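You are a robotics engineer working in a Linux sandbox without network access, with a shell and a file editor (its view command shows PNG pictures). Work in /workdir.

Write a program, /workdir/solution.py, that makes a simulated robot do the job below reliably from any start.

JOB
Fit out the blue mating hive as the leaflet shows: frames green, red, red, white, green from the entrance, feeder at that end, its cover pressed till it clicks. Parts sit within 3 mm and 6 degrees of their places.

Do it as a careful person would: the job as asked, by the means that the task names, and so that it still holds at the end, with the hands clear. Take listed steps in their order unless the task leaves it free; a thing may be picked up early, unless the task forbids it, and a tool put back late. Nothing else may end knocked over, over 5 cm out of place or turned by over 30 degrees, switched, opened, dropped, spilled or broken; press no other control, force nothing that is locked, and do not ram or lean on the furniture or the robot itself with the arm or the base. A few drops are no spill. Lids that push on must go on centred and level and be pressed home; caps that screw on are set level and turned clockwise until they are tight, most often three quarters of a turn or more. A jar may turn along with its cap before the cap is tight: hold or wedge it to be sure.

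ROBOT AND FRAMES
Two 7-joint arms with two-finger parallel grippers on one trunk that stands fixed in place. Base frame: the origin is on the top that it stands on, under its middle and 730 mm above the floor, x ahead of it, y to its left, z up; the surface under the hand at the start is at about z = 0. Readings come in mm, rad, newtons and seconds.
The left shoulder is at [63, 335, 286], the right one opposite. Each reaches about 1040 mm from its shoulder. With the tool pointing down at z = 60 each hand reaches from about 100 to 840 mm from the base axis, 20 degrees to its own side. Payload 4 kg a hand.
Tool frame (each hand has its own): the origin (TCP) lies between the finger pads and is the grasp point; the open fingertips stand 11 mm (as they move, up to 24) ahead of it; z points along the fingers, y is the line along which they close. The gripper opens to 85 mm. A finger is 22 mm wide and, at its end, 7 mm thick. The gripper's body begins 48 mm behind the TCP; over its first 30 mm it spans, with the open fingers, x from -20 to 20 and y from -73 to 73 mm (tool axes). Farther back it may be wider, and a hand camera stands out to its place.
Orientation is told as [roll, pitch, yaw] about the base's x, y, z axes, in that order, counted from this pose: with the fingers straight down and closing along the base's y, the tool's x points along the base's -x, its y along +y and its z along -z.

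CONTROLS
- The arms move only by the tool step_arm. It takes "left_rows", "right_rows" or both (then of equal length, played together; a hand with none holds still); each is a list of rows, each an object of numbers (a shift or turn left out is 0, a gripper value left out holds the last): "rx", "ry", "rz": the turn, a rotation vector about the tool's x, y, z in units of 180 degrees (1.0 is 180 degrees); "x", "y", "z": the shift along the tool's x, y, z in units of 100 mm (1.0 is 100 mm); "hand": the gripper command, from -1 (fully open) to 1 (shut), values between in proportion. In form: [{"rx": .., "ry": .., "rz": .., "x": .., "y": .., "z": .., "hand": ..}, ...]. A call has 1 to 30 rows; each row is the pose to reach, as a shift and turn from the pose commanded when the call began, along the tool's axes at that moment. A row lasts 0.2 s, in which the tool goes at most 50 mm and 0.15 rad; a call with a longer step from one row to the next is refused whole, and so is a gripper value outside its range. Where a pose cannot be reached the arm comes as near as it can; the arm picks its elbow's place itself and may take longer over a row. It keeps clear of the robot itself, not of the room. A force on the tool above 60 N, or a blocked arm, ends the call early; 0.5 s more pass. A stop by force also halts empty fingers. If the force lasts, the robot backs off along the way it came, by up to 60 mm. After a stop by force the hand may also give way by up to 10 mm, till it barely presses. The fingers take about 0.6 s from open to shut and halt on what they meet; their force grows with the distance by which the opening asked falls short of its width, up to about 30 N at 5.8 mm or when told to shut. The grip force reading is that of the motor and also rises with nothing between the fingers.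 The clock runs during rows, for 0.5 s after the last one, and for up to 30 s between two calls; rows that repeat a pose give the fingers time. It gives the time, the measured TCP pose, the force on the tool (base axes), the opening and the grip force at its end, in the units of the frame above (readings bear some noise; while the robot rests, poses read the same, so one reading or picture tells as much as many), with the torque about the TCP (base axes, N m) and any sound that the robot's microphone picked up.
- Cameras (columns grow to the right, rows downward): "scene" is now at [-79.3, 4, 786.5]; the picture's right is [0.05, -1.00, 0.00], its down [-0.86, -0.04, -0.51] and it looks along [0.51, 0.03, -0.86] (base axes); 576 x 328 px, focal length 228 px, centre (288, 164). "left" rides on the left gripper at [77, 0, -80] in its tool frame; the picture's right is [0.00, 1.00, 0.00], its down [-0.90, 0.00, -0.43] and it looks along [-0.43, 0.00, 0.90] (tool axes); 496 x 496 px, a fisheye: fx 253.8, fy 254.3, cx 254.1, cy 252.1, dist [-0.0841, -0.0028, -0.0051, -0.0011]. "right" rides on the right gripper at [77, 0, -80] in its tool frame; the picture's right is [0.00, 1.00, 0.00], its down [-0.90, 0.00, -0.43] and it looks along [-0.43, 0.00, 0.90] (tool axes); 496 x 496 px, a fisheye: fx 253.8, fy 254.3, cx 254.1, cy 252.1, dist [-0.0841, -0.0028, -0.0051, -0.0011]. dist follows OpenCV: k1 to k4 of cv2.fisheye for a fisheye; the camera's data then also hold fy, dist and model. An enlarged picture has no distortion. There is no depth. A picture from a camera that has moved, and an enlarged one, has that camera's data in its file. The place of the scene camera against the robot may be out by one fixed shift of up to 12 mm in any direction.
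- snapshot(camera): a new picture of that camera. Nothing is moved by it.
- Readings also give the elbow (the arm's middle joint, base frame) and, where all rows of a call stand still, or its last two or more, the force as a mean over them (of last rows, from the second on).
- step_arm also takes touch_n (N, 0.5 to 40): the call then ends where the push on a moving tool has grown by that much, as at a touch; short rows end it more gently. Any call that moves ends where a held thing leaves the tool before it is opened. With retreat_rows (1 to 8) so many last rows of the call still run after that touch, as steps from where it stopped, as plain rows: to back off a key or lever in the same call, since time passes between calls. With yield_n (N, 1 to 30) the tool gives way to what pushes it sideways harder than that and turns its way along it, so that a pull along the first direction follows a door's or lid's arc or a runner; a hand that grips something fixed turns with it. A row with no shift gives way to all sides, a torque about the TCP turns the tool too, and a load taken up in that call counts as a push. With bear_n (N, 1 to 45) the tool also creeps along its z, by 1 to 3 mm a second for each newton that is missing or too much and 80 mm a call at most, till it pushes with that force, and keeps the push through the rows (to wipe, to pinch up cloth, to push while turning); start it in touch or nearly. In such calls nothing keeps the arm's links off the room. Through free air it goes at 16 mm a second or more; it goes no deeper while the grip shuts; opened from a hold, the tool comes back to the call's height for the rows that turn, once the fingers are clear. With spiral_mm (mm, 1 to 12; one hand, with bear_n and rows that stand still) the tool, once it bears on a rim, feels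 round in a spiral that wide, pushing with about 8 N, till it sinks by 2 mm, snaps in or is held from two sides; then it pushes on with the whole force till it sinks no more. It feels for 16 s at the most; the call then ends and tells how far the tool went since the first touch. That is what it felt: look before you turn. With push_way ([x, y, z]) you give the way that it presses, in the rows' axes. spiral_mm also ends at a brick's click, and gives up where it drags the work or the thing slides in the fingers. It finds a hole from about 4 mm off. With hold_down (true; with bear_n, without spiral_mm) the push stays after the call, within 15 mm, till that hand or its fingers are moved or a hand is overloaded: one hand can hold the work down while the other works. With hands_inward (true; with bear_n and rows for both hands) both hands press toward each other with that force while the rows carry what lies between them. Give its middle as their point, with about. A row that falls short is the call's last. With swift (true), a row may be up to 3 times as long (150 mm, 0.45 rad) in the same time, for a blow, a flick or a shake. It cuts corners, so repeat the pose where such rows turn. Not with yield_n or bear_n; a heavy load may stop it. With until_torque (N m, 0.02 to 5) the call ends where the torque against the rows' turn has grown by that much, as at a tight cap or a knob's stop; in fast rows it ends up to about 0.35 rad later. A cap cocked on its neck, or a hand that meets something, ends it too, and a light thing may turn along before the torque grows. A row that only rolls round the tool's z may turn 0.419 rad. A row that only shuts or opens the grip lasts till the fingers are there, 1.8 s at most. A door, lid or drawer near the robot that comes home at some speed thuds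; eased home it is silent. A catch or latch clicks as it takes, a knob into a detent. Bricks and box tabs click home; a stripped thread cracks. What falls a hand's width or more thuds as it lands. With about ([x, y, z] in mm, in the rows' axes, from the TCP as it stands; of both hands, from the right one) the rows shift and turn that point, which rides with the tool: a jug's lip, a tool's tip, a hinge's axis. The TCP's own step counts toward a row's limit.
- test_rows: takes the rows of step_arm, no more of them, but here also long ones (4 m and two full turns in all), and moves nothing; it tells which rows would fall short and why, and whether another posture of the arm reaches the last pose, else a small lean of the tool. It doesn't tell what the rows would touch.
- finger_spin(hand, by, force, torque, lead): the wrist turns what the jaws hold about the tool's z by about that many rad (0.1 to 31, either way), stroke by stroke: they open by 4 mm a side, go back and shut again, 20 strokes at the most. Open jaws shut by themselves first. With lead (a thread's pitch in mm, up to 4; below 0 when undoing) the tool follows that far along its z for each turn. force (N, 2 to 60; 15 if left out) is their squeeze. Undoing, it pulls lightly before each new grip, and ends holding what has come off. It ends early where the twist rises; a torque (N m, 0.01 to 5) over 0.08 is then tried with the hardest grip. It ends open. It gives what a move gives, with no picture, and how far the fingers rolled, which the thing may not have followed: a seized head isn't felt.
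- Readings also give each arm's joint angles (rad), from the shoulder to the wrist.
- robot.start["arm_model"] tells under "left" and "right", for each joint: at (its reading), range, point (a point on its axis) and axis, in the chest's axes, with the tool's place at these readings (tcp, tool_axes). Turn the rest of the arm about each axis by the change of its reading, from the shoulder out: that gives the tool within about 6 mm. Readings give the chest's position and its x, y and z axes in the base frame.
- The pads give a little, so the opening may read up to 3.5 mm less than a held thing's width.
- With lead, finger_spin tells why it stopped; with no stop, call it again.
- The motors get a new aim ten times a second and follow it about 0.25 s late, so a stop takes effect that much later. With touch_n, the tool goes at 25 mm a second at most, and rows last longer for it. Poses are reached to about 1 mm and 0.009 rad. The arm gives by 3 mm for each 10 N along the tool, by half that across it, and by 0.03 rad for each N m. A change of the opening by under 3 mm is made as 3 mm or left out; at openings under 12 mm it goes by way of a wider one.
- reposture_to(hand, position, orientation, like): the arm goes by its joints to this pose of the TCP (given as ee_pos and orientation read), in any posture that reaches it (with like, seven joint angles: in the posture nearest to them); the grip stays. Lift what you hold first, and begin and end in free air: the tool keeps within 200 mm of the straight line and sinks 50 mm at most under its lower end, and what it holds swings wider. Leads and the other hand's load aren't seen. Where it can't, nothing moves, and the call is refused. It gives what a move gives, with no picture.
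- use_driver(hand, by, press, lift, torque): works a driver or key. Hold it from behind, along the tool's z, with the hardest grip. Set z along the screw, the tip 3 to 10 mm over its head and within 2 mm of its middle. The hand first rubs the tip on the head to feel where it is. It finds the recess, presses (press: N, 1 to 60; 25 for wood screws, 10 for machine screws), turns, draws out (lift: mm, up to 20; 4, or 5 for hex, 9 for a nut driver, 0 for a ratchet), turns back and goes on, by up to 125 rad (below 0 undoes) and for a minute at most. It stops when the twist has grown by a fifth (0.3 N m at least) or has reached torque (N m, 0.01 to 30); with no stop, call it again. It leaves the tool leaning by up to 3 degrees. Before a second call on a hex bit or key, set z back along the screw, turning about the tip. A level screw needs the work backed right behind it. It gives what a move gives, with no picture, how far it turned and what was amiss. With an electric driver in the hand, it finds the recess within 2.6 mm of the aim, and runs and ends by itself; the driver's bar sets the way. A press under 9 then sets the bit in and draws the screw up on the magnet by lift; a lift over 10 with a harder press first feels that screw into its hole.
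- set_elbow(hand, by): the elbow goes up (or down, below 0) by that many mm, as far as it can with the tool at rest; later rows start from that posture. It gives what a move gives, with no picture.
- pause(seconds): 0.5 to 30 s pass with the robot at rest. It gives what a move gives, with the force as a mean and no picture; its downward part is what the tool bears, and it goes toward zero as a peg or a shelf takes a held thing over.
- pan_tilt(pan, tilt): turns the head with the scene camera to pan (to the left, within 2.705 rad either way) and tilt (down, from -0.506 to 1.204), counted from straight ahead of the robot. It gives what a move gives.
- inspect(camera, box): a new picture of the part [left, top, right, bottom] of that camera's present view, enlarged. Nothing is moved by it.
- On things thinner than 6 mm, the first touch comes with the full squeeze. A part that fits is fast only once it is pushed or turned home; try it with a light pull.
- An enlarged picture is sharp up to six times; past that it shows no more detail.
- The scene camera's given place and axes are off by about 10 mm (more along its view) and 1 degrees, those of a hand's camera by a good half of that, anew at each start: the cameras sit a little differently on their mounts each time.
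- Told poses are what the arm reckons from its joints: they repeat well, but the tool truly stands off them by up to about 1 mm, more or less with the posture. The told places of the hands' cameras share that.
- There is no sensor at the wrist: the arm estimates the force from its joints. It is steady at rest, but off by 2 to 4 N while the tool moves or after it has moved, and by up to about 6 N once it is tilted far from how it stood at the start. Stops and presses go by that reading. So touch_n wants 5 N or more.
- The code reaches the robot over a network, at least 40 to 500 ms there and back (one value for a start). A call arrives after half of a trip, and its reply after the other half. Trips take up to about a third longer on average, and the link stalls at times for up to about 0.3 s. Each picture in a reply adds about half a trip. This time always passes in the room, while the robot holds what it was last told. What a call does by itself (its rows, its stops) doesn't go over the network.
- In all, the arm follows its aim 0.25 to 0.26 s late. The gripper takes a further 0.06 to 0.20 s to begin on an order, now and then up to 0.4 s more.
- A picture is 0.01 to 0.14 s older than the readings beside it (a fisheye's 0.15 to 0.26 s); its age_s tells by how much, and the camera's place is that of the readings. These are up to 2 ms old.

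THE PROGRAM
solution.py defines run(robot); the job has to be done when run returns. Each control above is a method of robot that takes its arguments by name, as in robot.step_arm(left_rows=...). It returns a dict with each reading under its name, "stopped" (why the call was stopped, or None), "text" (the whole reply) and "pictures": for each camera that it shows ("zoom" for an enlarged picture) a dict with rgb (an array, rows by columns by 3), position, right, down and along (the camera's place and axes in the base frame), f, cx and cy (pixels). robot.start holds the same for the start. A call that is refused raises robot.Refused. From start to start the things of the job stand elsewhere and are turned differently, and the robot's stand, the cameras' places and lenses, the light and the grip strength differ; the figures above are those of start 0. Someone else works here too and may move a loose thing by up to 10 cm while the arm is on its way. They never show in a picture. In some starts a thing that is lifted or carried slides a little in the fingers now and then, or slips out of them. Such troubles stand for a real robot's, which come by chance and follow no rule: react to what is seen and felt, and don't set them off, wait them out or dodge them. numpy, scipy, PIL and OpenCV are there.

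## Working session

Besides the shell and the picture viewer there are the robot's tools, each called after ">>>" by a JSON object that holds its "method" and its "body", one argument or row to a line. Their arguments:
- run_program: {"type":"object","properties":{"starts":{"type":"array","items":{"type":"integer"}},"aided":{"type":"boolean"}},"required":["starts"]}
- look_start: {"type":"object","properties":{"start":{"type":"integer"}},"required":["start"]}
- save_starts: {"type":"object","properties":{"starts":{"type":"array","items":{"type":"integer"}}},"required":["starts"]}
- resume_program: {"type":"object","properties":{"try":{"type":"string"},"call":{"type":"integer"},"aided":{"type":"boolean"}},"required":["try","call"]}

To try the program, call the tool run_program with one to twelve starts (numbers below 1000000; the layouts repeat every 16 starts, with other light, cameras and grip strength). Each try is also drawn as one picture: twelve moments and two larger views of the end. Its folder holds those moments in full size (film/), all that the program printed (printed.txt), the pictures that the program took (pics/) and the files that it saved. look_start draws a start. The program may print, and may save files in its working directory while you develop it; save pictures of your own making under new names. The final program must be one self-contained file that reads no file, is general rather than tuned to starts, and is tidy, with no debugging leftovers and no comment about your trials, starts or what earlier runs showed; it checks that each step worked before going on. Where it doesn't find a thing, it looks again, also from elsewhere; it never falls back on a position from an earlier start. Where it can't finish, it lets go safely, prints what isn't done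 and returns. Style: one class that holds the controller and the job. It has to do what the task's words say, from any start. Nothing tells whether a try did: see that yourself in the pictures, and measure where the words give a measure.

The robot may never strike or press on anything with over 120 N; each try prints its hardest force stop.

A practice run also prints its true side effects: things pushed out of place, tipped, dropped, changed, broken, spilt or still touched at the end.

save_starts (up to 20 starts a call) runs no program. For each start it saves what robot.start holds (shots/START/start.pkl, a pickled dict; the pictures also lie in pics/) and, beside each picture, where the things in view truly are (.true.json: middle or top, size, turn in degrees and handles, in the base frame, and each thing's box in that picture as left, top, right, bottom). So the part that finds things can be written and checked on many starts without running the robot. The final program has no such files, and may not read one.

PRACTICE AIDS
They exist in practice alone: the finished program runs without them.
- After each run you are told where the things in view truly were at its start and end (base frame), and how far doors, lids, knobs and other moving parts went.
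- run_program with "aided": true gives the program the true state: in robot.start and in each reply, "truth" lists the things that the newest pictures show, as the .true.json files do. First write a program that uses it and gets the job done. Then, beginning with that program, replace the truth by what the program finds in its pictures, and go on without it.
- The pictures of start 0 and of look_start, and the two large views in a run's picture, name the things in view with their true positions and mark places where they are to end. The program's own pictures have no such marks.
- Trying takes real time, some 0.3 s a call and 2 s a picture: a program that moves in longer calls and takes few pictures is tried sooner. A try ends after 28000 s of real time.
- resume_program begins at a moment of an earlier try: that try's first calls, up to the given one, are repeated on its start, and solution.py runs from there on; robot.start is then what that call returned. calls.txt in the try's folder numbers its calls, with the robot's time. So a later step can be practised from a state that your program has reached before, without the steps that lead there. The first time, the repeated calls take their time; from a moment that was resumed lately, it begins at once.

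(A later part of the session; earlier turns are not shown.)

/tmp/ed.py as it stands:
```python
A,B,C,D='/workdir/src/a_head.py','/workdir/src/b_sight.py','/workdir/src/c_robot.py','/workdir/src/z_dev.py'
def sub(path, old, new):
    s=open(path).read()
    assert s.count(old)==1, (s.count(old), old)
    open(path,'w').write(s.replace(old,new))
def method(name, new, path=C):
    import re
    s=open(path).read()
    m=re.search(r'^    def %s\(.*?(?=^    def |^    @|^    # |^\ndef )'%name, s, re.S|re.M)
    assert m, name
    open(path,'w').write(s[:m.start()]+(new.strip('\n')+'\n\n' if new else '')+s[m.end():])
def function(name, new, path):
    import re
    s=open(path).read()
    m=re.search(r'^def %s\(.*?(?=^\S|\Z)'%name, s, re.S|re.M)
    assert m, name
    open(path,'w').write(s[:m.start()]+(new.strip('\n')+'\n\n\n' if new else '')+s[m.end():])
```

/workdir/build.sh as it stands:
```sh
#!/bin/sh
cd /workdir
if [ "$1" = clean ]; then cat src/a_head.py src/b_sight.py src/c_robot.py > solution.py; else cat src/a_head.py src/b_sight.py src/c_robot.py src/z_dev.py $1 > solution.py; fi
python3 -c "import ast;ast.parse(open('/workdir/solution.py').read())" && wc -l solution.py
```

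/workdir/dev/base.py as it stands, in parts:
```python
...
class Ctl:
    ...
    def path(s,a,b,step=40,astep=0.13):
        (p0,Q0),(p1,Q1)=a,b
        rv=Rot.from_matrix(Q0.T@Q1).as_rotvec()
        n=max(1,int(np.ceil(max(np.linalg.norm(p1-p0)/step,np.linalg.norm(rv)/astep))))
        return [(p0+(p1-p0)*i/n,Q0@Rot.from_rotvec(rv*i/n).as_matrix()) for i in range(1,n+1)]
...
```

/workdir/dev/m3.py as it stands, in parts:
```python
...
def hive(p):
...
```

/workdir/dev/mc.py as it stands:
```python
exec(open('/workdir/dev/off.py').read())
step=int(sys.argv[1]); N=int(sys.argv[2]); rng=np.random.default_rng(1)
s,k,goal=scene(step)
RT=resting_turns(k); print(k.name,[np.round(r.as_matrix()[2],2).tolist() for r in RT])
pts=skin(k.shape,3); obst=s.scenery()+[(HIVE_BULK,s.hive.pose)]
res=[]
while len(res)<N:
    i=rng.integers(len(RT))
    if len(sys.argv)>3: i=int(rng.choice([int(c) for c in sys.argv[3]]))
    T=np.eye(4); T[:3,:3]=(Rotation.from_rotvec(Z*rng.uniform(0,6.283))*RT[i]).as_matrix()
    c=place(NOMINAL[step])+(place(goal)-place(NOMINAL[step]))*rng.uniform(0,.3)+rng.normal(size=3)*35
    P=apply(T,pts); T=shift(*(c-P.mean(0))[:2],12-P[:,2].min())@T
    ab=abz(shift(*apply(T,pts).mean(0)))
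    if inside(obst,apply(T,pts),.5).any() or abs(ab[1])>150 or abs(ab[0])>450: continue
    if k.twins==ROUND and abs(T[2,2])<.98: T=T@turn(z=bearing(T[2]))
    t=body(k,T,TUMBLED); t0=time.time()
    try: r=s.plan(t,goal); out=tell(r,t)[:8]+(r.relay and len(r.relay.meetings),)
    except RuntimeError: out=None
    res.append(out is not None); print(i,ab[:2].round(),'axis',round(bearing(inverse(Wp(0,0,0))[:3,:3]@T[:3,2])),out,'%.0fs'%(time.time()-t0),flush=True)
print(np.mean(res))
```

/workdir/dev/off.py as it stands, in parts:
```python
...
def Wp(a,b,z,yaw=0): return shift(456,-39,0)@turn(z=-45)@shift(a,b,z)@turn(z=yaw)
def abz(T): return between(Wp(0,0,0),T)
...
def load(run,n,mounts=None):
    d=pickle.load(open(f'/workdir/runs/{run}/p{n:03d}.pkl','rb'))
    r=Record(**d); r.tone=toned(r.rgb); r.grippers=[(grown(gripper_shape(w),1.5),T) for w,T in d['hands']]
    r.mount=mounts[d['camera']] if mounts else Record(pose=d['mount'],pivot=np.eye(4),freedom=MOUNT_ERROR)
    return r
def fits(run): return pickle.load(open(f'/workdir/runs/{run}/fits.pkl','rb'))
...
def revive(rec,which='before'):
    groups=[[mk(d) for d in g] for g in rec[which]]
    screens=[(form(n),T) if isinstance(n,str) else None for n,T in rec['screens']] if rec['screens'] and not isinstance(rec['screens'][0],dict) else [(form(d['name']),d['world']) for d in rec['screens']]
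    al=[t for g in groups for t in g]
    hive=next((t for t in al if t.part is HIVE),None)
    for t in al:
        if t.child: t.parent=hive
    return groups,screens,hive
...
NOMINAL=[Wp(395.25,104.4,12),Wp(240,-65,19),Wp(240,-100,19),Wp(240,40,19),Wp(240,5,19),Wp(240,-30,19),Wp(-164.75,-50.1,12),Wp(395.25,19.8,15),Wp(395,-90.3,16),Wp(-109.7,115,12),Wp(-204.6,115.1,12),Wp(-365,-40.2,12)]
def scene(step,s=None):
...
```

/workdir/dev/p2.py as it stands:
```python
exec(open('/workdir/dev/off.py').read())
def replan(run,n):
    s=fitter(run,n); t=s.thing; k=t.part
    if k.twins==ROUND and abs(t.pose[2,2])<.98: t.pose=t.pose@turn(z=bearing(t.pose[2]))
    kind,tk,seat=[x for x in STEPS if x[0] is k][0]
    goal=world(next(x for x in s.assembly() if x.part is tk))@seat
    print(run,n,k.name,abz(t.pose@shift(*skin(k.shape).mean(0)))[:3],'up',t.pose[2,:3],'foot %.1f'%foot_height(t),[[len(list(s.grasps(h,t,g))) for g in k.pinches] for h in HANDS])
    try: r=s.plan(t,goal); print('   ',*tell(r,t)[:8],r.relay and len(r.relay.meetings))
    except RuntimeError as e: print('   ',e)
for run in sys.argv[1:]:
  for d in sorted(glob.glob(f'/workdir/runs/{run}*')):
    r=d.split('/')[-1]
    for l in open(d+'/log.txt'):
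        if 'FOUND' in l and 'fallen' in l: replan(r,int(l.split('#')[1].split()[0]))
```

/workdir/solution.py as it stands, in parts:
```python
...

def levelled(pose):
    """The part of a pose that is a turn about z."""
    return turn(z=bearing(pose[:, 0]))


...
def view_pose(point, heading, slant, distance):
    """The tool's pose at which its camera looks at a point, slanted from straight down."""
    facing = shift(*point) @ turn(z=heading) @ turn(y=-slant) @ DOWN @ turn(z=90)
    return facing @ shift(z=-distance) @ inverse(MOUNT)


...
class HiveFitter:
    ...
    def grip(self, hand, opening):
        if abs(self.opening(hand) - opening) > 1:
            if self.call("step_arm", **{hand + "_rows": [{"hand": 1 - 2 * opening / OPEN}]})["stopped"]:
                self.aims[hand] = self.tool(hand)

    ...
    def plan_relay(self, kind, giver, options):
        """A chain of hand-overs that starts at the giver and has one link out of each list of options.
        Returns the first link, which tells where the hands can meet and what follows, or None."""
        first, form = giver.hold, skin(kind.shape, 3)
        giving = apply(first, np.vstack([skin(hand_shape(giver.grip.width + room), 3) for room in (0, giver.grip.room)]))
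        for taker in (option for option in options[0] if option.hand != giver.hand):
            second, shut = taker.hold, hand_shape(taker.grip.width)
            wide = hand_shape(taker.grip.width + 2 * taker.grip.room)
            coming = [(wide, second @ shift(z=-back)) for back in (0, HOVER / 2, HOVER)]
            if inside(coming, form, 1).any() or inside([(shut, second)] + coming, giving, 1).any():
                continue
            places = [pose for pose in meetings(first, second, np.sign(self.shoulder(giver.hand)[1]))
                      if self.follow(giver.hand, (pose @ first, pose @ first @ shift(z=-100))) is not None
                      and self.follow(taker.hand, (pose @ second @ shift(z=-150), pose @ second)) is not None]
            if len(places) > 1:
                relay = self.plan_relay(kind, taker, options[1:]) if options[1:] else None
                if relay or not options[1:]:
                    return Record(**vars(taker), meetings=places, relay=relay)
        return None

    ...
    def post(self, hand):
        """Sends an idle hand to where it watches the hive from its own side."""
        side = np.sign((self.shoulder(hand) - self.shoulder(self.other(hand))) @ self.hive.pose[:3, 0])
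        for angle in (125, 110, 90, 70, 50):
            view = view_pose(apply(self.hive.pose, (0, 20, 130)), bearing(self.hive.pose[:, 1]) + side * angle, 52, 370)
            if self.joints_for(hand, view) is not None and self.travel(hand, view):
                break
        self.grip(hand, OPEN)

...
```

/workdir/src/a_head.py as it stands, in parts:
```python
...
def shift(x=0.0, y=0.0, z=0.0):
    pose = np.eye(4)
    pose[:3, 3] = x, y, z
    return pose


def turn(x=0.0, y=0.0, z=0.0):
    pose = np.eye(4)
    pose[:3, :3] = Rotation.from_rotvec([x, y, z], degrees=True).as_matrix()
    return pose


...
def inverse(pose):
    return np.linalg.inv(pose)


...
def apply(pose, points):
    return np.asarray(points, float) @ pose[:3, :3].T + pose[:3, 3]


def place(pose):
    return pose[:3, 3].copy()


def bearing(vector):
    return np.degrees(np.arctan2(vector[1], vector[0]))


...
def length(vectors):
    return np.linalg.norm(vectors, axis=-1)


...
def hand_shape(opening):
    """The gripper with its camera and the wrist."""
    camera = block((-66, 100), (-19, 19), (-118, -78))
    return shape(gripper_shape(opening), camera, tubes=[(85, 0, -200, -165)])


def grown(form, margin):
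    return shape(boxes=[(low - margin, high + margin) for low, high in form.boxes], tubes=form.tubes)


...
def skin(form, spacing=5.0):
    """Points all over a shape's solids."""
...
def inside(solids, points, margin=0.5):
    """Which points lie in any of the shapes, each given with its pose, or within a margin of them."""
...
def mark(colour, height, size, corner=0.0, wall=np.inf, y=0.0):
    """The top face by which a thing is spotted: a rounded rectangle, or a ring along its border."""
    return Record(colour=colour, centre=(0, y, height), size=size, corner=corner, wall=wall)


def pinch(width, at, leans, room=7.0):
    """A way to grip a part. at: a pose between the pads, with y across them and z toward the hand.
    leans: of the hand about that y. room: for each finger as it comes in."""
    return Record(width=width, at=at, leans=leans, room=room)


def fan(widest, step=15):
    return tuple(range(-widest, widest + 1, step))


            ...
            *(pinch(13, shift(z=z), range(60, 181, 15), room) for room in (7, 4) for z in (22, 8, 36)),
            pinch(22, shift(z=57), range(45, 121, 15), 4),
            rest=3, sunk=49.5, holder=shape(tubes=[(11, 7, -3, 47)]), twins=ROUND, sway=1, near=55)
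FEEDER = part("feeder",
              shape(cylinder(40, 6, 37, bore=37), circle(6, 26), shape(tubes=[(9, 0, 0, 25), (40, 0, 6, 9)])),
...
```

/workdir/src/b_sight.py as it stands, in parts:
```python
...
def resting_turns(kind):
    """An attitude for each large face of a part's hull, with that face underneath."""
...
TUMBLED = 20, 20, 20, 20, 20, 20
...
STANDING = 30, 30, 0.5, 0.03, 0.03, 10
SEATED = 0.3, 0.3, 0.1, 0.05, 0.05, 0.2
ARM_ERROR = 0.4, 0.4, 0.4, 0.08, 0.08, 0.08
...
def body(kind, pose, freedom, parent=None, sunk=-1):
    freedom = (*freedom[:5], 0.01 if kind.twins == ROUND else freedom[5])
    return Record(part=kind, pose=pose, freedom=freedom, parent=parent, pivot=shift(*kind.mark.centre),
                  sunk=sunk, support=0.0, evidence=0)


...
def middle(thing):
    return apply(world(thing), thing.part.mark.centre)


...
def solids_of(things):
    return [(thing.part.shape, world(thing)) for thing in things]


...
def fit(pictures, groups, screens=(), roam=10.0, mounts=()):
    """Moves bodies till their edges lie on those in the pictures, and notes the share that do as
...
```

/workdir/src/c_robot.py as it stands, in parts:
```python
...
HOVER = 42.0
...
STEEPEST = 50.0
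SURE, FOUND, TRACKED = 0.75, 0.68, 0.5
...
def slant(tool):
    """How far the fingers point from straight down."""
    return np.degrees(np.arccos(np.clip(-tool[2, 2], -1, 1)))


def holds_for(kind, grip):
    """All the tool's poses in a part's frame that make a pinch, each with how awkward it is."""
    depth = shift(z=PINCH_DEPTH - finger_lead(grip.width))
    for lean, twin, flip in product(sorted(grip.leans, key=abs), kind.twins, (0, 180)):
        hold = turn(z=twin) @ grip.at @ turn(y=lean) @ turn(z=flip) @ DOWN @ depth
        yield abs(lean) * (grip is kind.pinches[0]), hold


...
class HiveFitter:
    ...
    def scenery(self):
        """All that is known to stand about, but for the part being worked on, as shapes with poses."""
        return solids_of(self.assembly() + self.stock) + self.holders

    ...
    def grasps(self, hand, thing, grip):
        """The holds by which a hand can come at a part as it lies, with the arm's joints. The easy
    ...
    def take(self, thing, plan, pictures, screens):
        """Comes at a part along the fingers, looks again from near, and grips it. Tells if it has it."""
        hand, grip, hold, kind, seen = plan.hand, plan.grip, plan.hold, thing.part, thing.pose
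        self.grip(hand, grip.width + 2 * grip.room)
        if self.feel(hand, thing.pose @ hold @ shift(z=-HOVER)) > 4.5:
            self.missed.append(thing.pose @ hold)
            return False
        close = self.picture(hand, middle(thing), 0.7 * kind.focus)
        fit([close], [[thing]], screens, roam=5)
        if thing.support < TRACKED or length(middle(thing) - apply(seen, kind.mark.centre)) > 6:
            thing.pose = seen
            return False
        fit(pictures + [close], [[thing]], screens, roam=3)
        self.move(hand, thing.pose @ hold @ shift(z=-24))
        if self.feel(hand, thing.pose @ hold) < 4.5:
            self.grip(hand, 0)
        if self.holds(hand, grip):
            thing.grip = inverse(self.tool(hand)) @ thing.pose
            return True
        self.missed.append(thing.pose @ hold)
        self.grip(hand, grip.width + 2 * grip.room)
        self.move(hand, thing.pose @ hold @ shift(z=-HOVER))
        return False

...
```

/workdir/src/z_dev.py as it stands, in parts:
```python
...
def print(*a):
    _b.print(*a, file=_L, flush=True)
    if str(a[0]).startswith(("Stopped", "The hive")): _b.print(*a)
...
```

```bash
cd /workdir && cat > dev/t5.py <<'E'
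exec(open('/workdir/dev/off.py').read())
from multiprocessing import Pool
import os
def job(a):
    run,i=a; F=fits(run); rec=F[i]
    g,screens,_=revive(rec); t=g[0][0]; k=t.part; seen=t.pose.copy(); close=load(run,rec['pics'][0])
    a=rec['after'][0][0]; old=length(apply(a['pose'],k.mark.centre)-middle(t))
    prev=[r for r in F[:i] if len(r['pics'])>1 and r['after'][0][0]['name']==k.name][-1]
    pics=[load(run,n) for n in prev['pics']]
    fit(pics+[close],[[t]],screens,roam=5); js=t.support; jm=length(middle(t)-apply(seen,k.mark.centre))
    p=body(k,t.pose,(3,3,3,.2,.2,.2),sunk=t.sunk); fit([close],[[p]],screens,roam=5)
    return '%s %3d %-13s %s old %.2f %5.1f | joint %.2f %4.1f probe %.2f %4.1f'%(run,rec['pics'][0],k.name,'T' if t.freedom[3]>1 else ' ',a['support'],old,js,jm,p.support,length(middle(p)-middle(t)))
J=[]
for pre in sys.argv[1:]:
  for d in sorted(glob.glob(f'/workdir/runs/{pre}*')):
    run=d.split('/')[-1]
    if not os.path.exists(d+'/fits.pkl'): continue
    for i,rec in enumerate(fits(run)):
        if len(rec['pics'])==1 and rec['roam']==5 and rec['n']==rec['pics'][0] and len(rec['before'])==1: J.append((run,i))
with Pool(os.cpu_count()) as P:
    for r in P.imap(job,J): print(r)
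E
nproc; OMP_NUM_THREADS=1 timeout 550 python3 dev/t5.py 021 018 016 > /tmp/t5.txt 2>&1; wc -l /tmp/t5.txt; awk '{n=NF} $(n-7)<0.65 || $(n-6)>3 || $(n-1)<0.65 || $n>2' /tmp/t5.txt
```

```text
2
149 /tmp/t5.txt
021_start25  44 entrance gate   old 0.89   2.0 | joint 0.91  1.0 probe 0.88  1.5
021_start25  70 entrance gate T old 1.00   1.9 | joint 0.89  1.5 probe 1.00  0.5
021_start25  83 entrance gate T old 0.78   2.4 | joint 0.81  0.4 probe 0.77  1.1
021_start25 123 entrance gate T old 0.90   0.7 | joint 0.83  0.3 probe 0.90  0.4
021_start25 136 entrance gate T old 0.76   1.6 | joint 0.84  0.3 probe 0.74  0.8
021_start25 177 crown board     old 0.94   0.3 | joint 0.97  0.2 probe 0.95  0.1
021_start25 215 queen cage      old 0.82   0.6 | joint 0.84  0.2 probe 0.84  0.3
021_start26  44 entrance gate   old 0.88   1.6 | joint 0.94  1.2 probe 0.88  1.1
021_start26  75 entrance gate T old 0.92   0.9 | joint 0.85  0.6 probe 0.90  0.9
021_start26  88 entrance gate T old 1.00   1.9 | joint 0.89  0.7 probe 1.00  1.1
021_start26 106 entrance gate T old 0.70   1.1 | joint 0.85  0.1 probe 0.69  0.3
021_start26 153 crown board     old 0.98   0.7 | joint 0.99  0.3 probe 0.97  0.3
021_start26 191 queen cage      old 0.86   1.5 | joint 0.91  0.7 probe 0.86  0.8
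021_start26 220 queen cage    T old 0.87   0.4 | joint 0.90  0.2 probe 0.87  0.2
021_start28  44 entrance gate   old 0.80   3.1 | joint 0.87  0.3 probe 0.80  2.0
021_start28  72 entrance gate T old 0.98   1.2 | joint 0.92  0.6 probe 0.98  0.6
021_start28  85 entrance gate T old 0.79   3.6 | joint 0.77  0.6 probe 0.73  1.0
021_start28 126 crown board     old 0.96   0.9 | joint 0.96  0.4 probe 0.96  0.4
021_start28 164 queen cage      old 0.82   0.8 | joint 0.84  0.4 probe 0.84  0.4
021_start28 193 queen cage    T old 0.84   0.3 | joint 0.85  0.1 probe 0.84  0.1
021_start29  46 entrance gate   old 0.88   2.2 | joint 0.94  1.5 probe 0.88  1.8
021_start29  72 entrance gate T old 1.00   1.5 | joint 0.95  0.8 probe 1.00  0.8
021_start29  85 entrance gate T old 0.78   2.9 | joint 0.80  0.1 probe 0.66  0.1
021_start29 126 crown board     old 0.98   0.9 | joint 0.98  0.5 probe 0.98  0.4
021_start29 164 queen cage      old 0.89   1.2 | joint 0.85  0.8 probe 0.89  0.7
021_start29 194 queen cage    T old 0.66   6.1 | joint 0.74  3.6 probe 0.73  2.5
021_start29 213 queen cage    T old 0.60  27.9 | joint 0.81  1.2 probe 0.71  1.0
021_start29 232 queen cage    T old 0.62  27.9 | joint 0.79  1.2 probe 0.62  4.3
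021_start29 251 queen cage    T old 0.56  29.2 | joint 0.77  1.0 probe 0.68  1.1
021_start30  45 entrance gate   old 0.91   4.2 | joint 0.95  4.1 probe 0.93  0.4
021_start30  70 entrance gate T old 0.91   1.5 | joint 0.95  0.6 probe 0.89  1.5
021_start30 112 crown board     old 0.96   0.6 | joint 0.96  0.3 probe 0.96  0.3
021_start30 150 queen cage      old 0.85   0.7 | joint 0.88  0.4 probe 0.84  0.3
021_start31  44 entrance gate   old 0.75   1.9 | joint 0.86  1.0 probe 0.75  1.3
021_start31  75 entrance gate T old 0.78   1.1 | joint 0.84  0.2 probe 0.75  0.8
021_start31 113 crown board     old 0.99   1.1 | joint 0.96  0.6 probe 1.00  0.5
021_start31 151 queen cage      old 0.93   0.6 | joint 0.91  0.3 probe 0.93  0.4
021_start31 181 queen cage    T old 0.93   1.1 | joint 0.89  0.1 probe 0.95  0.3
018_start25  46 entrance gate   old 0.88   1.8 | joint 0.92  1.3 probe 0.86  1.1
018_start25  72 entrance gate T old 0.69   1.7 | joint 0.63  0.6 probe 0.59  0.5
018_start25  85 entrance gate T old 0.43   1.4 | joint 0.47  0.4 probe 0.33  0.7
018_start25  93 entrance gate T old 0.40   1.2 | joint 0.47  0.4 probe 0.34  0.7
018_start25 101 entrance gate T old 0.46   3.1 | joint 0.48  0.5 probe 0.37  1.1
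018_start25 109 entrance gate T old 0.47   5.6 | joint 0.48  0.5 probe 0.33  1.1
018_start25 117 entrance gate T old 0.41   8.2 | joint 0.47  0.4 probe 0.32  0.8
018_start25 125 entrance gate T old 0.41   2.0 | joint 0.47  0.6 probe 0.35  1.1
018_start25 133 entrance gate T old 0.40   1.7 | joint 0.44  0.5 probe 0.31  0.7
018_start25 141 entrance gate T old 0.56   7.4 | joint 0.49  0.6 probe 0.34  0.6
018_start25 149 entrance gate T old 0.54  10.6 | joint 0.47  0.5 probe 0.34  0.7
018_start25 174 entrance gate T old 1.00   2.4 | joint 0.91  1.8 probe 1.00  0.4
018_start25 186 entrance gate T old 0.60   4.3 | joint 0.79  0.3 probe 0.69  2.0
018_start25 227 crown board     old 0.95   0.5 | joint 0.97  0.3 probe 0.95  0.2
018_start25 265 queen cage      old 0.88   1.0 | joint 0.85  0.7 probe 0.88  0.4
018_start25 295 queen cage    T old 0.57   8.2 | joint 0.82  0.3 probe 0.56  0.5
018_start25 314 queen cage    T old 0.99   1.1 | joint 0.84  0.5 probe 0.99  0.7
018_start26  44 entrance gate   old 0.93   2.4 | joint 0.94  1.1 probe 0.93  1.9
018_start26  75 entrance gate T old 0.46   1.2 | joint 0.60  0.3 probe 0.44  1.1
018_start26  95 entrance gate T old 0.60   2.5 | joint 0.61  0.5 probe 0.52  0.8
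018_start26 210 entrance gate T old 0.90   0.9 | joint 0.84  0.3 probe 0.88  0.6
018_start26 223 entrance gate T old 1.00   1.3 | joint 0.85  0.5 probe 1.00  0.5
018_start26 280 crown board     old 0.97   0.8 | joint 0.99  0.4 probe 0.98  0.4
018_start26 318 queen cage      old 0.84   1.1 | joint 0.88  0.8 probe 0.84  0.3
018_start26 347 queen cage    T old 0.94   1.1 | joint 0.91  0.5 probe 0.92  0.3
018_start28  44 entrance gate   old 0.90   3.4 | joint 0.90  0.6 probe 0.93  2.7
018_start28  72 entrance gate T old 0.98   1.0 | joint 0.92  0.6 probe 0.98  0.5
018_start28  85 entrance gate T old 0.78   6.0 | joint 0.79  0.2 probe 0.67  1.0
018_start28  93 entrance gate T old 0.75   5.5 | joint 0.79  0.4 probe 0.67  1.1
018_start28 138 crown board     old 1.00   0.8 | joint 0.98  0.4 probe 0.99  0.3
018_start28 176 queen cage      old 0.89   0.7 | joint 0.87  0.5 probe 0.89  0.3
018_start28 205 queen cage    T old 0.86   0.4 | joint 0.79  0.1 probe 0.89  0.3
018_start28 218 queen cage    T old 0.89   1.4 | joint 0.90  0.5 probe 0.85  0.9
018_start29  46 entrance gate   old 0.86   2.1 | joint 0.93  1.5 probe 0.86  1.5
018_start29  72 entrance gate T old 1.00   1.1 | joint 0.90  0.4 probe 1.00  0.5
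018_start29  85 entrance gate T old 0.76   1.1 | joint 0.83  0.2 probe 0.77  0.7
018_start29 126 crown board     old 0.97   1.3 | joint 0.98  0.7 probe 0.97  0.6
018_start29 164 queen cage      old 0.86   1.0 | joint 0.86  0.3 probe 0.86  0.6
018_start30  57 entrance gate   old 0.88   1.8 | joint 0.95  1.6 probe 0.95  0.4
018_start30 110 entrance gate T old 0.74   0.8 | joint 0.82  0.6 probe 0.75  0.7
018_start30 123 entrance gate T old 0.90   2.4 | joint 0.92  0.1 probe 0.80  1.1
018_start30 136 entrance gate T old 0.75   0.6 | joint 0.94  0.1 probe 0.75  0.4
018_start30 149 entrance gate T old 0.80   1.2 | joint 0.90  0.1 probe 0.70  1.0
018_start30 162 entrance gate T old 0.80   1.0 | joint 0.90  0.4 probe 0.80  0.6
018_start30 175 entrance gate T old 0.90   5.4 | joint 0.93  0.1 probe 0.90  1.1
018_start30 188 entrance gate T old 0.80   1.4 | joint 0.92  0.4 probe 0.85  1.2
018_start30 201 entrance gate T old 0.75   0.4 | joint 0.92  0.1 probe 0.75  1.1
018_start30 214 entrance gate T old 0.90   7.2 | joint 0.94  0.4 probe 0.90  1.9
018_start30 222 entrance gate T old 0.70   0.5 | joint 0.90  0.2 probe 0.80  0.3
018_start30 235 entrance gate T old 0.75   1.8 | joint 0.91  0.3 probe 0.75  1.1
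018_start30 275 crown board     old 0.95   0.3 | joint 0.97  0.2 probe 0.95  0.1
018_start30 313 queen cage      old 0.85   1.0 | joint 0.87  0.7 probe 0.83  0.2
018_start30 343 queen cage    T old 0.80   2.4 | joint 0.78  0.7 probe 0.72  0.9
018_start30 356 queen cage    T old 0.86   0.9 | joint 0.80  0.6 probe 0.84  0.4
018_start31  44 entrance gate   old 0.82   2.0 | joint 0.88  0.9 probe 0.84  1.6
018_start31  73 entrance gate T old 0.80   2.2 | joint 0.86  0.7 probe 0.83  1.3
018_start31  87 entrance gate T old 1.00   0.8 | joint 0.89  0.7 probe 1.00  0.5
018_start31 119 entrance gate T old 1.00   2.1 | joint 0.86  0.4 probe 1.00  0.4
018_start31 132 entrance gate T old 0.73   2.4 | joint 0.84  1.4 probe 0.81  0.8
018_start31 177 crown board     old 0.96   0.9 | joint 0.98  0.5 probe 0.95  0.5
018_start31 203 crown board     old 0.98   0.4 | joint 0.97  0.1 probe 0.98  0.3
018_start31 241 queen cage      old 0.96   0.5 | joint 0.90  0.4 probe 0.96  0.2
018_start31 271 queen cage    T old 0.88   1.2 | joint 0.87  0.4 probe 0.89  0.7
016_start24  45 entrance gate   old 0.88   1.9 | joint 0.94  1.4 probe 0.88  1.0
016_start24  73 entrance gate T old 0.97   0.5 | joint 0.94  0.1 probe 0.97  0.4
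016_start24  86 entrance gate T old 0.51   0.8 | joint 0.61  0.5 probe 0.71  7.1
016_start24 126 green frame     old 1.00   1.2 | joint 0.97  0.6 probe 1.00  0.6
016_start24 152 green frame   T old 0.95   2.9 | joint 0.92  0.3 probe 0.96  0.9
016_start24 190 crown board     old 0.96   0.3 | joint 0.99  0.1 probe 0.96  0.1
016_start24 218 crown board   T old 0.95   0.6 | joint 0.97  0.2 probe 0.97  0.4
016_start24 260 queen cage      old 0.86   0.6 | joint 0.89  0.4 probe 0.86  0.3
016_start24 292 feeder          old 0.89   1.0 | joint 0.96  0.6 probe 0.89  0.4
016_start24 320 feeder          old 0.91   1.2 | joint 0.99  0.4 probe 0.91  0.8
016_start24 358 bee guard       old 0.91   1.2 | joint 0.92  0.7 probe 0.91  0.5
016_start24 386 bee guard       old 0.91   1.2 | joint 0.91  0.4 probe 0.91  0.9
016_start24 424 feeder cover    old 0.93   0.4 | joint 0.95  0.2 probe 0.92  0.1
016_start24 452 feeder cover  T old 0.98   1.1 | joint 0.94  0.4 probe 0.98  0.8
016_start24 490 roof            old 0.89   0.9 | joint 0.93  0.4 probe 0.89  0.5
016_start24 516 roof          T old 0.90   0.7 | joint 0.92  0.2 probe 0.88  0.6
016_start25  72 entrance gate   old 0.97   1.2 | joint 0.95  0.9 probe 0.97  0.3
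016_start25 100 green frame     old 1.00   0.6 | joint 0.93  0.3 probe 1.00  0.3
016_start25 126 green frame   T old 0.89   0.9 | joint 0.92  0.0 probe 0.97  0.1
016_start25 165 crown board     old 0.92   1.1 | joint 0.96  0.6 probe 0.91  0.5
016_start25 194 crown board   T old 0.91   0.8 | joint 0.94  0.3 probe 0.93  0.6
016_start26  43 entrance gate   old 0.91   2.2 | joint 0.94  1.2 probe 0.91  1.7
016_start26 140 green frame     old 0.98   1.5 | joint 0.95  0.8 probe 0.96  0.7
016_start26 166 green frame   T old 0.97   0.8 | joint 0.97  0.1 probe 0.91  0.4
016_start26 204 crown board     old 0.96   0.9 | joint 0.98  0.5 probe 0.96  0.4
016_start26 232 crown board     old 0.95   1.3 | joint 0.96  0.4 probe 0.95  0.9
016_start26 270 queen cage      old 0.86   0.7 | joint 0.86  0.4 probe 0.84  0.5
016_start26 298 queen cage    T old 0.81   1.3 | joint 0.89  0.6 probe 0.85  0.7
016_start26 336 feeder          old 0.92   0.8 | joint 0.96  0.4 probe 0.90  0.4
016_start26 364 feeder          old 0.90   1.1 | joint 0.99  0.3 probe 0.90  0.8
016_start26 402 bee guard       old 0.91   0.7 | joint 0.89  0.6 probe 0.91  0.2
016_start26 429 bee guard     T old 0.90   0.5 | joint 0.90  0.1 probe 0.90  0.4
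016_start26 468 feeder cover    old 0.92   1.0 | joint 0.94  0.6 probe 0.91  0.4
016_start26 496 feeder cover  T old 0.98   0.7 | joint 0.95  0.2 probe 0.98  0.5
016_start26 534 roof            old 0.83   1.3 | joint 0.92  0.7 probe 0.83  0.5
016_start26 560 roof          T old 0.24  28.5 | joint 0.86  0.0 probe 0.12  7.1
016_start26 578 roof            old 0.93   1.9 | joint 0.94  0.5 probe 0.93  1.5
016_start26 601 roof          T old 0.94   0.7 | joint 0.94  0.3 probe 0.90  0.5
016_start26 624 roof          T old 0.92   1.1 | joint 0.95  0.3 probe 0.95  0.8
016_start27  45 entrance gate   old 1.00   2.3 | joint 0.96  0.7 probe 1.00  1.5
016_start27  69 entrance gate T old 0.88   1.9 | joint 0.74  0.8 probe 0.63  0.7
016_start27 119 entrance gate T old 1.00   2.0 | joint 0.94  1.1 probe 1.00  0.9
016_start27 131 entrance gate T old 0.70   2.1 | joint 0.84  0.3 probe 0.73  0.9
016_start27 177 crown board     old 0.98   0.4 | joint 0.99  0.2 probe 0.98  0.1
016_start27 205 crown board   T old 0.99   0.4 | joint 0.96  0.1 probe 0.99  0.2
016_start27 227 crown board   T old 0.98   0.3 | joint 0.95  0.1 probe 0.98  0.2
016_start27 249 crown board     old 0.98   0.5 | joint 0.95  0.2 probe 0.98  0.4
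016_start27 271 crown board     old 0.95   0.6 | joint 0.95  0.3 probe 0.95  0.3
```

```bash
cd /workdir && python3 - <<'E'
exec(open('/tmp/ed.py').read())
sub(C,'''        fit([close], [[thing]], screens, roam=5)
        if thing.support < TRACKED or length(middle(thing) - apply(seen, kind.mark.centre)) > 6:
            thing.pose = seen
            return False
        fit(pictures + [close], [[thing]], screens, roam=3)
''','''        fit(pictures + [close], [[thing]], screens, roam=5)
        now = body(kind, thing.pose, UNMOVED, sunk=thing.sunk)
        fit([close], [[now]], screens, roam=5)
        if now.support < TRACKED or length(middle(now) - middle(thing)) > 6:
            thing.pose = seen
            return False
''')
sub(B,'''SEATED = 0.3''','''UNMOVED = 3, 3, 3, 0.2, 0.2, 0.2
SEATED = 0.3''')
sub(A,'''            pinch(22, shift(z=57), range(45, 121, 15), 4),
''','''            pinch(22, shift(z=57), range(45, 121, 15), 4),
            pinch(64, shift(4, 0, 32) @ turn(y=90) @ turn(z=90), (0, 15), 5),
''')
E
python3 dev/p2.py 021_start25 021_start30 021_start29 | grep -A1 "[0-9] queen cage"; timeout 500 python3 dev/mc.py 7 24 0 | cut -c1-150
```

```text
021_start25 240 queen cage [354.33   2.92  19.73] up [1.   0.   0.09] foot 10.3 [[0, 0, 0, 0, 0, 0, 0, 0, 0], [0, 0, 0, 0, 0, 0, 0, 0, 2]]
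    right RELAYRELAY pinch [8, 1, 0] yaw -59 slant 15.8 5
--
021_start30 175 queen cage [379.95 -34.07  21.68] up [0.99 0.   0.11] foot 11.5 [[0, 0, 0, 0, 0, 0, 0, 0, 0], [0, 0, 0, 0, 0, 0, 0, 0, 4]]
    right RELAYRELAY pinch [8, 1, 0] yaw 72 slant 6.5 4
--
021_start29 189 queen cage [356.69  -3.46  15.74] up [1.   0.   0.07] foot 6.1 [[0, 0, 0, 0, 0, 0, 0, 0, 0], [0, 0, 0, 0, 0, 0, 0, 2, 0]]
    right RELAYRELAY pinch [7, 1, 0] yaw -43 slant 19.3 3
021_start29 208 queen cage [356.61  -2.98  18.8 ] up [0.99 0.   0.12] foot 8.5 [[0, 0, 0, 0, 0, 0, 0, 0, 0], [0, 0, 0, 2, 0, 0, 2, 0, 0]]
    right RELAY pinch [3, 0] yaw -43 slant 6.8 12
021_start29 227 queen cage [356.73  -2.9   18.17] up [0.99 0.   0.11] foot 8.1 [[0, 0, 0, 0, 0, 0, 0, 0, 0], [0, 0, 0, 2, 0, 0, 2, 0, 0]]
    right RELAY pinch [3, 0] yaw -43 slant 6.2 12
021_start29 246 queen cage [356.63  -2.61  18.15] up [0.99 0.   0.11] foot 8.0 [[0, 0, 0, 0, 0, 0, 0, 0, 0], [0, 0, 0, 2, 0, 0, 2, 0, 0]]
    right RELAY pinch [3, 0] yaw -43 slant 6.5 12
queen cage [[0.0, 0.0, 1.0], [-0.0, 0.0, -1.0], [-1.0, 0.0, 0.1], [-1.0, 0.0, 0.0]]
0 [325.   5.] axis 0 ('right', '', 'pinch', [0], 'yaw', 132, 'slant', np.float64(12.0), None) 1s
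0 [352.  22.] axis 0 ('right', '', 'pinch', [0], 'yaw', -62, 'slant', np.float64(0.0), None) 1s
0 [282.  -4.] axis 0 None 8s
0 [366.   7.] axis 0 ('right', '', 'pinch', [0], 'yaw', 115, 'slant', np.float64(0.0), None) 1s
0 [247. -64.] axis 0 ('right', '', 'pinch', [0], 'yaw', -67, 'slant', np.float64(0.0), None) 1s
0 [234.  36.] axis 0 ('right', '', 'pinch', [0], 'yaw', -32, 'slant', np.float64(0.0), None) 1s
0 [324.  -7.] axis 0 ('right', '', 'pinch', [0], 'yaw', 131, 'slant', np.float64(12.0), None) 1s
0 [353.  -9.] axis 0 ('right', '', 'pinch', [0], 'yaw', 123, 'slant', np.float64(0.0), None) 1s
0 [271.  -9.] axis 0 ('right', '', 'pinch', [0], 'yaw', -54, 'slant', np.float64(0.0), None) 1s
0 [331. -41.] axis 0 ('right', '', 'pinch', [0], 'yaw', 128, 'slant', np.float64(6.0), None) 1s
0 [328. -54.] axis 0 None 7s
0 [260. -42.] axis 0 ('right', '', 'pinch', [0], 'yaw', 140, 'slant', np.float64(0.0), None) 1s
0 [361.  30.] axis 0 ('right', '', 'pinch', [0], 'yaw', -68, 'slant', np.float64(0.0), None) 1s
0 [268.  -2.] axis 0 ('right', '', 'pinch', [0], 'yaw', -32, 'slant', np.float64(0.0), None) 1s
0 [335.  25.] axis 0 ('right', '', 'pinch', [0], 'yaw', 144, 'slant', np.float64(6.0), None) 1s
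0 [372.  23.] axis 0 ('right', '', 'pinch', [0], 'yaw', 145, 'slant', np.float64(0.0), None) 2s
0 [351. -58.] axis 0 ('right', '', 'pinch', [0], 'yaw', 123, 'slant', np.float64(0.0), None) 1s
0 [341.  27.] axis 0 ('right', '', 'pinch', [0], 'yaw', -34, 'slant', np.float64(0.0), None) 1s
0 [386.  -8.] axis 0 ('right', '', 'pinch', [0], 'yaw', 45, 'slant', np.float64(0.0), None) 2s
0 [307.  86.] axis 0 ('right', '', 'pinch', [0], 'yaw', -158, 'slant', np.float64(0.0), None) 1s
0 [356. -23.] axis 0 ('right', '', 'pinch', [0], 'yaw', -17, 'slant', np.float64(0.0), None) 1s
0 [325. -32.] axis 0 ('right', '', 'pinch', [0], 'yaw', 129, 'slant', np.float64(12.0), None) 1s
0 [340. -52.] axis 0 ('right', '', 'pinch', [0], 'yaw', -52, 'slant', np.float64(0.0), None) 1s
0 [325.  -7.] axis 0 ('right', '', 'pinch', [0], 'yaw', 144, 'slant', np.float64(12.0), None) 1s
0.9166666666666666
```

```bash
cd /workdir && timeout 560 python3 dev/mc.py 7 36 2 | sed 's/np.float64//g' | cut -c1-130
```

```text
queen cage [[0.0, 0.0, 1.0], [-0.0, 0.0, -1.0], [-1.0, 0.0, 0.1], [-1.0, 0.0, 0.0]]
2 [247. -64.] axis 38 None 5s
2 [234.  36.] axis 103 None 5s
2 [324.  -7.] axis -94 None 5s
2 [353.  -9.] axis -132 None 5s
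2 [271.  -9.] axis -69 None 5s
2 [260. -42.] axis -85 None 5s
2 [372.  23.] axis -80 None 5s
2 [341.  27.] axis 71 ('right', 'RELAYRELAY', 'pinch', [8, 1, 0], 'yaw', -62, 'slant', (16.0), 5) 9s
2 [386.  -8.] axis -180 ('right', 'RELAYRELAY', 'pinch', [7, 1, 0], 'yaw', -45, 'slant', (5.7), 4) 13s
2 [356. -23.] axis 118 None 6s
2 [260.  53.] axis -173 None 5s
2 [348. -44.] axis -97 None 5s
2 [355.  -8.] axis -51 ('right', 'RELAYRELAY', 'pinch', [7, 1, 0], 'yaw', 84, 'slant', (9.3), 8) 10s
2 [400. -19.] axis 57 ('right', 'RELAY', 'pinch', [1, 0], 'yaw', -168, 'slant', (9.3), 11) 6s
2 [411. -24.] axis 139 ('right', 'RELAY', 'pinch', [3, 0], 'yaw', 94, 'slant', (9.3), 11) 6s
2 [353.   6.] axis -81 None 6s
2 [324. -45.] axis 78 ('right', 'RELAYRELAY', 'pinch', [8, 1, 0], 'yaw', -53, 'slant', (30.5), 4) 8s
2 [351. -30.] axis -176 ('right', 'RELAY', 'pinch', [3, 0], 'yaw', -41, 'slant', (5.7), 12) 6s
2 [343.  19.] axis 87 ('right', 'RELAYRELAY', 'pinch', [8, 1, 0], 'yaw', -46, 'slant', (16.0), 5) 8s
2 [424.  29.] axis -93 ('right', 'RELAY', 'pinch', [2, 0], 'yaw', 42, 'slant', (9.3), 11) 7s
2 [336. -36.] axis -81 None 5s
2 [359.  62.] axis 141 ('right', 'RELAY', 'pinch', [1, 0], 'yaw', -84, 'slant', (5.7), 12) 6s
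2 [330. -15.] axis 103 None 6s
2 [331.  -6.] axis -72 None 6s
2 [258. -16.] axis -23 ('right', 'RELAY', 'pinch', [3, 0], 'yaw', 112, 'slant', (5.7), 12) 6s
2 [366. -11.] axis 135 ('right', 'RELAY', 'pinch', [5, 0], 'yaw', -90, 'slant', (5.7), 12) 6s
2 [245. -49.] axis 148 None 6s
2 [391.  47.] axis 36 ('right', 'RELAYRELAY', 'pinch', [7, 1, 0], 'yaw', 171, 'slant', (5.7), 4) 10s
2 [335. -24.] axis 121 None 6s
2 [252.  29.] axis -58 None 6s
2 [372.   5.] axis -25 ('right', 'RELAY', 'pinch', [2, 0], 'yaw', 110, 'slant', (9.3), 11) 6s
2 [422. -21.] axis 10 ('right', 'RELAYRELAY', 'pinch', [7, 1, 0], 'yaw', 145, 'slant', (5.7), 4) 16s
2 [359.  33.] axis -164 ('right', 'RELAY', 'pinch', [3, 0], 'yaw', -29, 'slant', (5.7), 12) 6s
2 [351. -23.] axis 120 None 5s
2 [282.  31.] axis -97 None 6s
2 [338.  73.] axis -58 None 6s
0.4444444444444444
```

```bash
cd /workdir && cat > /tmp/q.py <<'E'
exec(open('/workdir/dev/off.py').read())
s,k,goal=scene(7); RT=resting_turns(k); pts=skin(k.shape,3)
for a,b,ax in ((353,-9,-132),(348,-44,-97),(353,6,-81),(336,-36,-81),(330,-15,103),(372,23,-80),(356,-23,118),(338,73,-58),(247,-64,38),(234,36,103),(260,53,-173),(252,29,-58)):
    T=np.eye(4); T[:3,:3]=RT[2].as_matrix(); T=turn(z=ax-45-bearing(T[:3,2]))@T
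    P=apply(T,pts); T=shift(*(place(Wp(a,b,0))-P.mean(0))[:2],12-P[:,2].min())@T; T=T@turn(z=bearing(T[2]))
    t=body(k,T,TUMBLED); out=[]
    for g in k.pinches:
        points = skin(grown(hand_shape(g.width + 2 * g.room), -2), 4.5); n=[0,0,0,0]
        for cost,hold in holds_for(k,g):
            tool=T@hold
            if slant(tool)>STEEPEST: continue
            sw=np.vstack([apply(tool@shift(z=-back),points) for back in (0,HOVER)])
            if sw[:,2].min()<12.5: continue
            n[0]+=1
            if inside(solids_of([t]),sw).any(): continue
            n[1]+=1
            if inside(s.scenery(),sw).any(): continue
            n[2]+=1
        n[3]=len(list(s.grasps('right',t,g)))+len(list(s.grasps('left',t,g)))
        out.append('/'.join(map(str,n)))
    print(a,b,ax,*out)
E
python3 /tmp/q.py
```

```text
353 -9 -132 0/0/0/0 10/10/0/0 6/6/0/0 10/10/0/0 8/8/0/0 6/6/0/0 10/10/0/0 12/12/0/0 12/12/0/0
348 -44 -97 0/0/0/0 10/10/0/0 6/6/0/0 10/10/0/0 8/8/0/0 6/6/0/0 10/10/0/0 12/12/0/0 12/12/0/0
353 6 -81 0/0/0/0 10/10/0/0 6/6/0/0 10/10/0/0 8/8/0/0 6/6/0/0 10/10/0/0 12/12/0/0 12/12/4/0
336 -36 -81 0/0/0/0 10/10/0/0 6/6/0/0 10/10/0/0 8/8/0/0 6/6/0/0 10/10/0/0 12/12/0/0 12/12/0/0
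330 -15 103 0/0/0/0 10/10/0/0 6/6/0/0 10/10/0/0 8/8/0/0 6/6/0/0 10/10/0/0 12/12/0/0 12/12/0/0
372 23 -80 0/0/0/0 10/10/0/0 6/6/0/0 10/10/0/0 8/8/0/0 6/6/0/0 10/10/0/0 12/12/0/0 12/12/0/0
356 -23 118 0/0/0/0 10/10/0/0 6/6/0/0 10/10/0/0 8/8/0/0 6/6/0/0 10/10/0/0 12/12/0/0 12/12/0/0
338 73 -58 0/0/0/0 10/10/2/0 6/6/2/0 10/10/0/0 8/8/0/0 6/6/2/0 10/10/0/0 12/12/0/0 12/12/4/0
247 -64 38 0/0/0/0 10/10/0/0 6/6/0/0 10/10/0/0 8/8/0/0 6/6/0/0 10/10/0/0 12/12/0/0 12/12/0/0
234 36 103 0/0/0/0 10/10/0/0 6/6/0/0 10/10/0/0 8/8/0/0 6/6/0/0 10/10/0/0 12/12/0/0 12/12/0/0
260 53 -173 0/0/0/0 10/10/0/0 6/6/0/0 10/10/0/0 8/8/0/0 6/6/0/0 10/10/0/0 12/12/0/0 12/12/0/0
252 29 -58 0/0/0/0 10/10/0/0 6/6/0/0 10/10/0/0 8/8/0/0 6/6/0/0 10/10/0/0 12/12/0/0 12/12/0/0
```

```bash
cd /workdir && cat > /tmp/q.py <<'E'
exec(open('/workdir/dev/off.py').read())
s,k,goal=scene(7); RT=resting_turns(k); pts=skin(k.shape,3); rng=np.random.default_rng(1); obst=s.scenery()
END=turn(y=90)@turn(z=90)
extra=[pinch(64,shift(7,0,32)@END,fan(45),5),pinch(64,shift(7,0,32)@END,fan(45),3),pinch(13,shift(5,0,22),(45,60,120,135),5),pinch(13,shift(5,0,8),(45,60,120,135),5),pinch(13,shift(5,0,36),(45,60,120,135),5),pinch(22,shift(3,0,57),(45,60,120,135),4)]
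R=[]
while len(R)<60:
    T=np.eye(4); T[:3,:3]=(Rotation.from_rotvec(Z*rng.uniform(0,6.283))*RT[2]).as_matrix()
    c=place(NOMINAL[7])+(place(goal)-place(NOMINAL[7]))*rng.uniform(0,.3)+rng.normal(size=3)*35
    P=apply(T,pts); T=shift(*(c-P.mean(0))[:2],12-P[:,2].min())@T
    ab=abz(shift(*apply(T,pts).mean(0)))
    if inside(obst,apply(T,pts),.5).any() or abs(ab[1])>150 or abs(ab[0])>450: continue
    T=T@turn(z=bearing(T[2])); t=body(k,T,TUMBLED)
    r=[int(next(s.grasps('right',t,g),None) is not None) for g in list(k.pinches[1:])+extra]; R.append(r)
    if not any(r[:8]): print(ab[:2].round(),round(bearing(inverse(Wp(0,0,0))[:3,:3]@T[:3,2])),r[8:],flush=True)
R=np.array(R); print(R.mean(0),R[:,:8].any(1).mean(),R.any(1).mean()); np.save('/tmp/R.npy',R)
E
timeout 570 python3 /tmp/q.py
```

```text
[267.  40.] 87 [0, 0, 0, 0, 0, 0]
[259. -12.] -141 [0, 0, 0, 0, 0, 0]
[261. -51.] -73 [0, 0, 0, 0, 0, 0]
[272. -16.] -107 [0, 0, 0, 0, 0, 0]
[271. -35.] -100 [1, 1, 0, 0, 0, 0]
[348. -44.] -97 [1, 1, 0, 0, 0, 0]
[336. -21.] -124 [0, 0, 0, 0, 0, 0]
[353.   6.] -81 [0, 0, 0, 0, 0, 0]
[369.  37.] -176 [0, 0, 0, 0, 0, 0]
[346. -20.] 121 [0, 0, 0, 0, 0, 0]
[332. -40.] 66 [1, 1, 0, 0, 0, 0]
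[335. -24.] 121 [0, 0, 0, 0, 0, 0]
[244.  21.] -113 [0, 0, 0, 0, 0, 0]
[283. -20.] 105 [0, 0, 0, 0, 0, 0]
[252.  29.] -58 [0, 0, 0, 0, 0, 0]
[282.  31.] -97 [0, 0, 0, 0, 0, 0]
[349.  -9.] 110 [0, 0, 0, 0, 0, 0]
[340.  10.] 121 [0, 0, 0, 1, 0, 0]
[327.  53.] -96 [0, 0, 0, 0, 0, 0]
[233. -51.] -159 [0, 0, 0, 0, 0, 0]
[234. -15.] 169 [0, 0, 0, 0, 0, 0]
[231.   5.] -1 [0, 0, 0, 0, 0, 0]
[346. -42.] 14 [0, 0, 0, 0, 0, 0]
[243. -15.] -76 [0, 0, 0, 0, 0, 0]
[287.  -5.] 98 [0, 0, 0, 0, 0, 0]
[327. -11.] 84 [1, 1, 0, 0, 0, 0]
[262.  28.] 35 [0, 0, 0, 0, 0, 0]
[330.  81.] 5 [0, 0, 0, 0, 0, 0]
[0.1  0.08 0.22 0.1  0.07 0.23 0.25 0.23 0.32 0.32 0.03 0.05 0.05 0.05] 0.5333333333333333 0.6166666666666667
```

```bash
cd /workdir && python3 - <<'E'
import numpy as np
R=np.load('/tmp/R.npy'); print(((R[:,7]==1)&(R[:,8]==0)).sum(), np.delete(R,7,1)[:,:8].any(1).mean())
exec(open('/tmp/ed.py').read())
sub(A,'pinch(64, shift(4, 0, 32) @ turn(y=90) @ turn(z=90), (0, 15), 5)','pinch(64, shift(7, 0, 32) @ turn(y=90) @ turn(z=90), fan(45), 5)')
function('levelled','',A)
E
./build.sh clean; python3 - <<'E'
import ast,re
src=open('/workdir/solution.py').read(); t=ast.parse(src)
names=set()
for n in ast.walk(t):
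    if isinstance(n,(ast.FunctionDef,ast.ClassDef)): names.add(n.name)
    if isinstance(n,ast.Name) and isinstance(n.ctx,ast.Store): names.add(n.id)
    if isinstance(n,ast.alias): names.add((n.asname or n.name))
    if isinstance(n,ast.arg): names.add(n.arg)
print('once:',[n for n in names if len(re.findall(r'\b%s\b'%n,src))<2])
for f in ast.walk(t):
    if isinstance(f,ast.FunctionDef):
        st={n.id for n in ast.walk(f) if isinstance(n,ast.Name) and isinstance(n.ctx,ast.Store)}|{a.arg for a in f.args.args}
        ld={n.id for n in ast.walk(f) if isinstance(n,ast.Name) and isinstance(n.ctx,ast.Load)}
        if st-ld-{'_','self'}: print(f.name,st-ld)
print([(i+1,len(l)) for i,l in enumerate(src.split('\n')) if len(l)>118])
print(re.findall(r'.*\n\n\n\n+.*',src))
E
```

```text
0 0.6
1508 solution.py
once: ['run', '__init__']
[(1237, 121), (1277, 120)]
[]
```

```bash
cd /workdir && sed -n '1237p;1277p' solution.py; python3 - <<'E'
exec(open('/tmp/ed.py').read())
sub(C,'''        giving = apply(first, np.vstack([skin(hand_shape(giver.grip.width + room), 3) for room in (0, giver.grip.room)]))
''','''        openings = giver.grip.width, giver.grip.width + giver.grip.room
        giving = apply(first, np.vstack([skin(hand_shape(opening), 3) for opening in openings]))
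''')
sub(C,'''        for angle in (125, 110, 90, 70, 50):
            view = view_pose(apply(self.hive.pose, (0, 20, 130)), bearing(self.hive.pose[:, 1]) + side * angle, 52, 370)
''','''        target, front = apply(self.hive.pose, (0, 20, 130)), bearing(self.hive.pose[:, 1])
        for angle in (125, 110, 90, 70, 50):
            view = view_pose(target, front + side * angle, 52, 370)
''')
E
sed -i 's/^_SALT = .*/_SALT = 3/; s/^_ONLY = .*/_ONLY = list(range(12))/; s/^_DROP = .*/_DROP = [1, 3, 5, 6, 8, 9, 10, 11]/' dev/x_drop.py && ./build.sh dev/x_drop.py
```

```text
        giving = apply(first, np.vstack([skin(hand_shape(giver.grip.width + room), 3) for room in (0, giver.grip.room)]))
            view = view_pose(apply(self.hive.pose, (0, 20, 130)), bearing(self.hive.pose[:, 1]) + side * angle, 52, 370)
1646 solution.py
```

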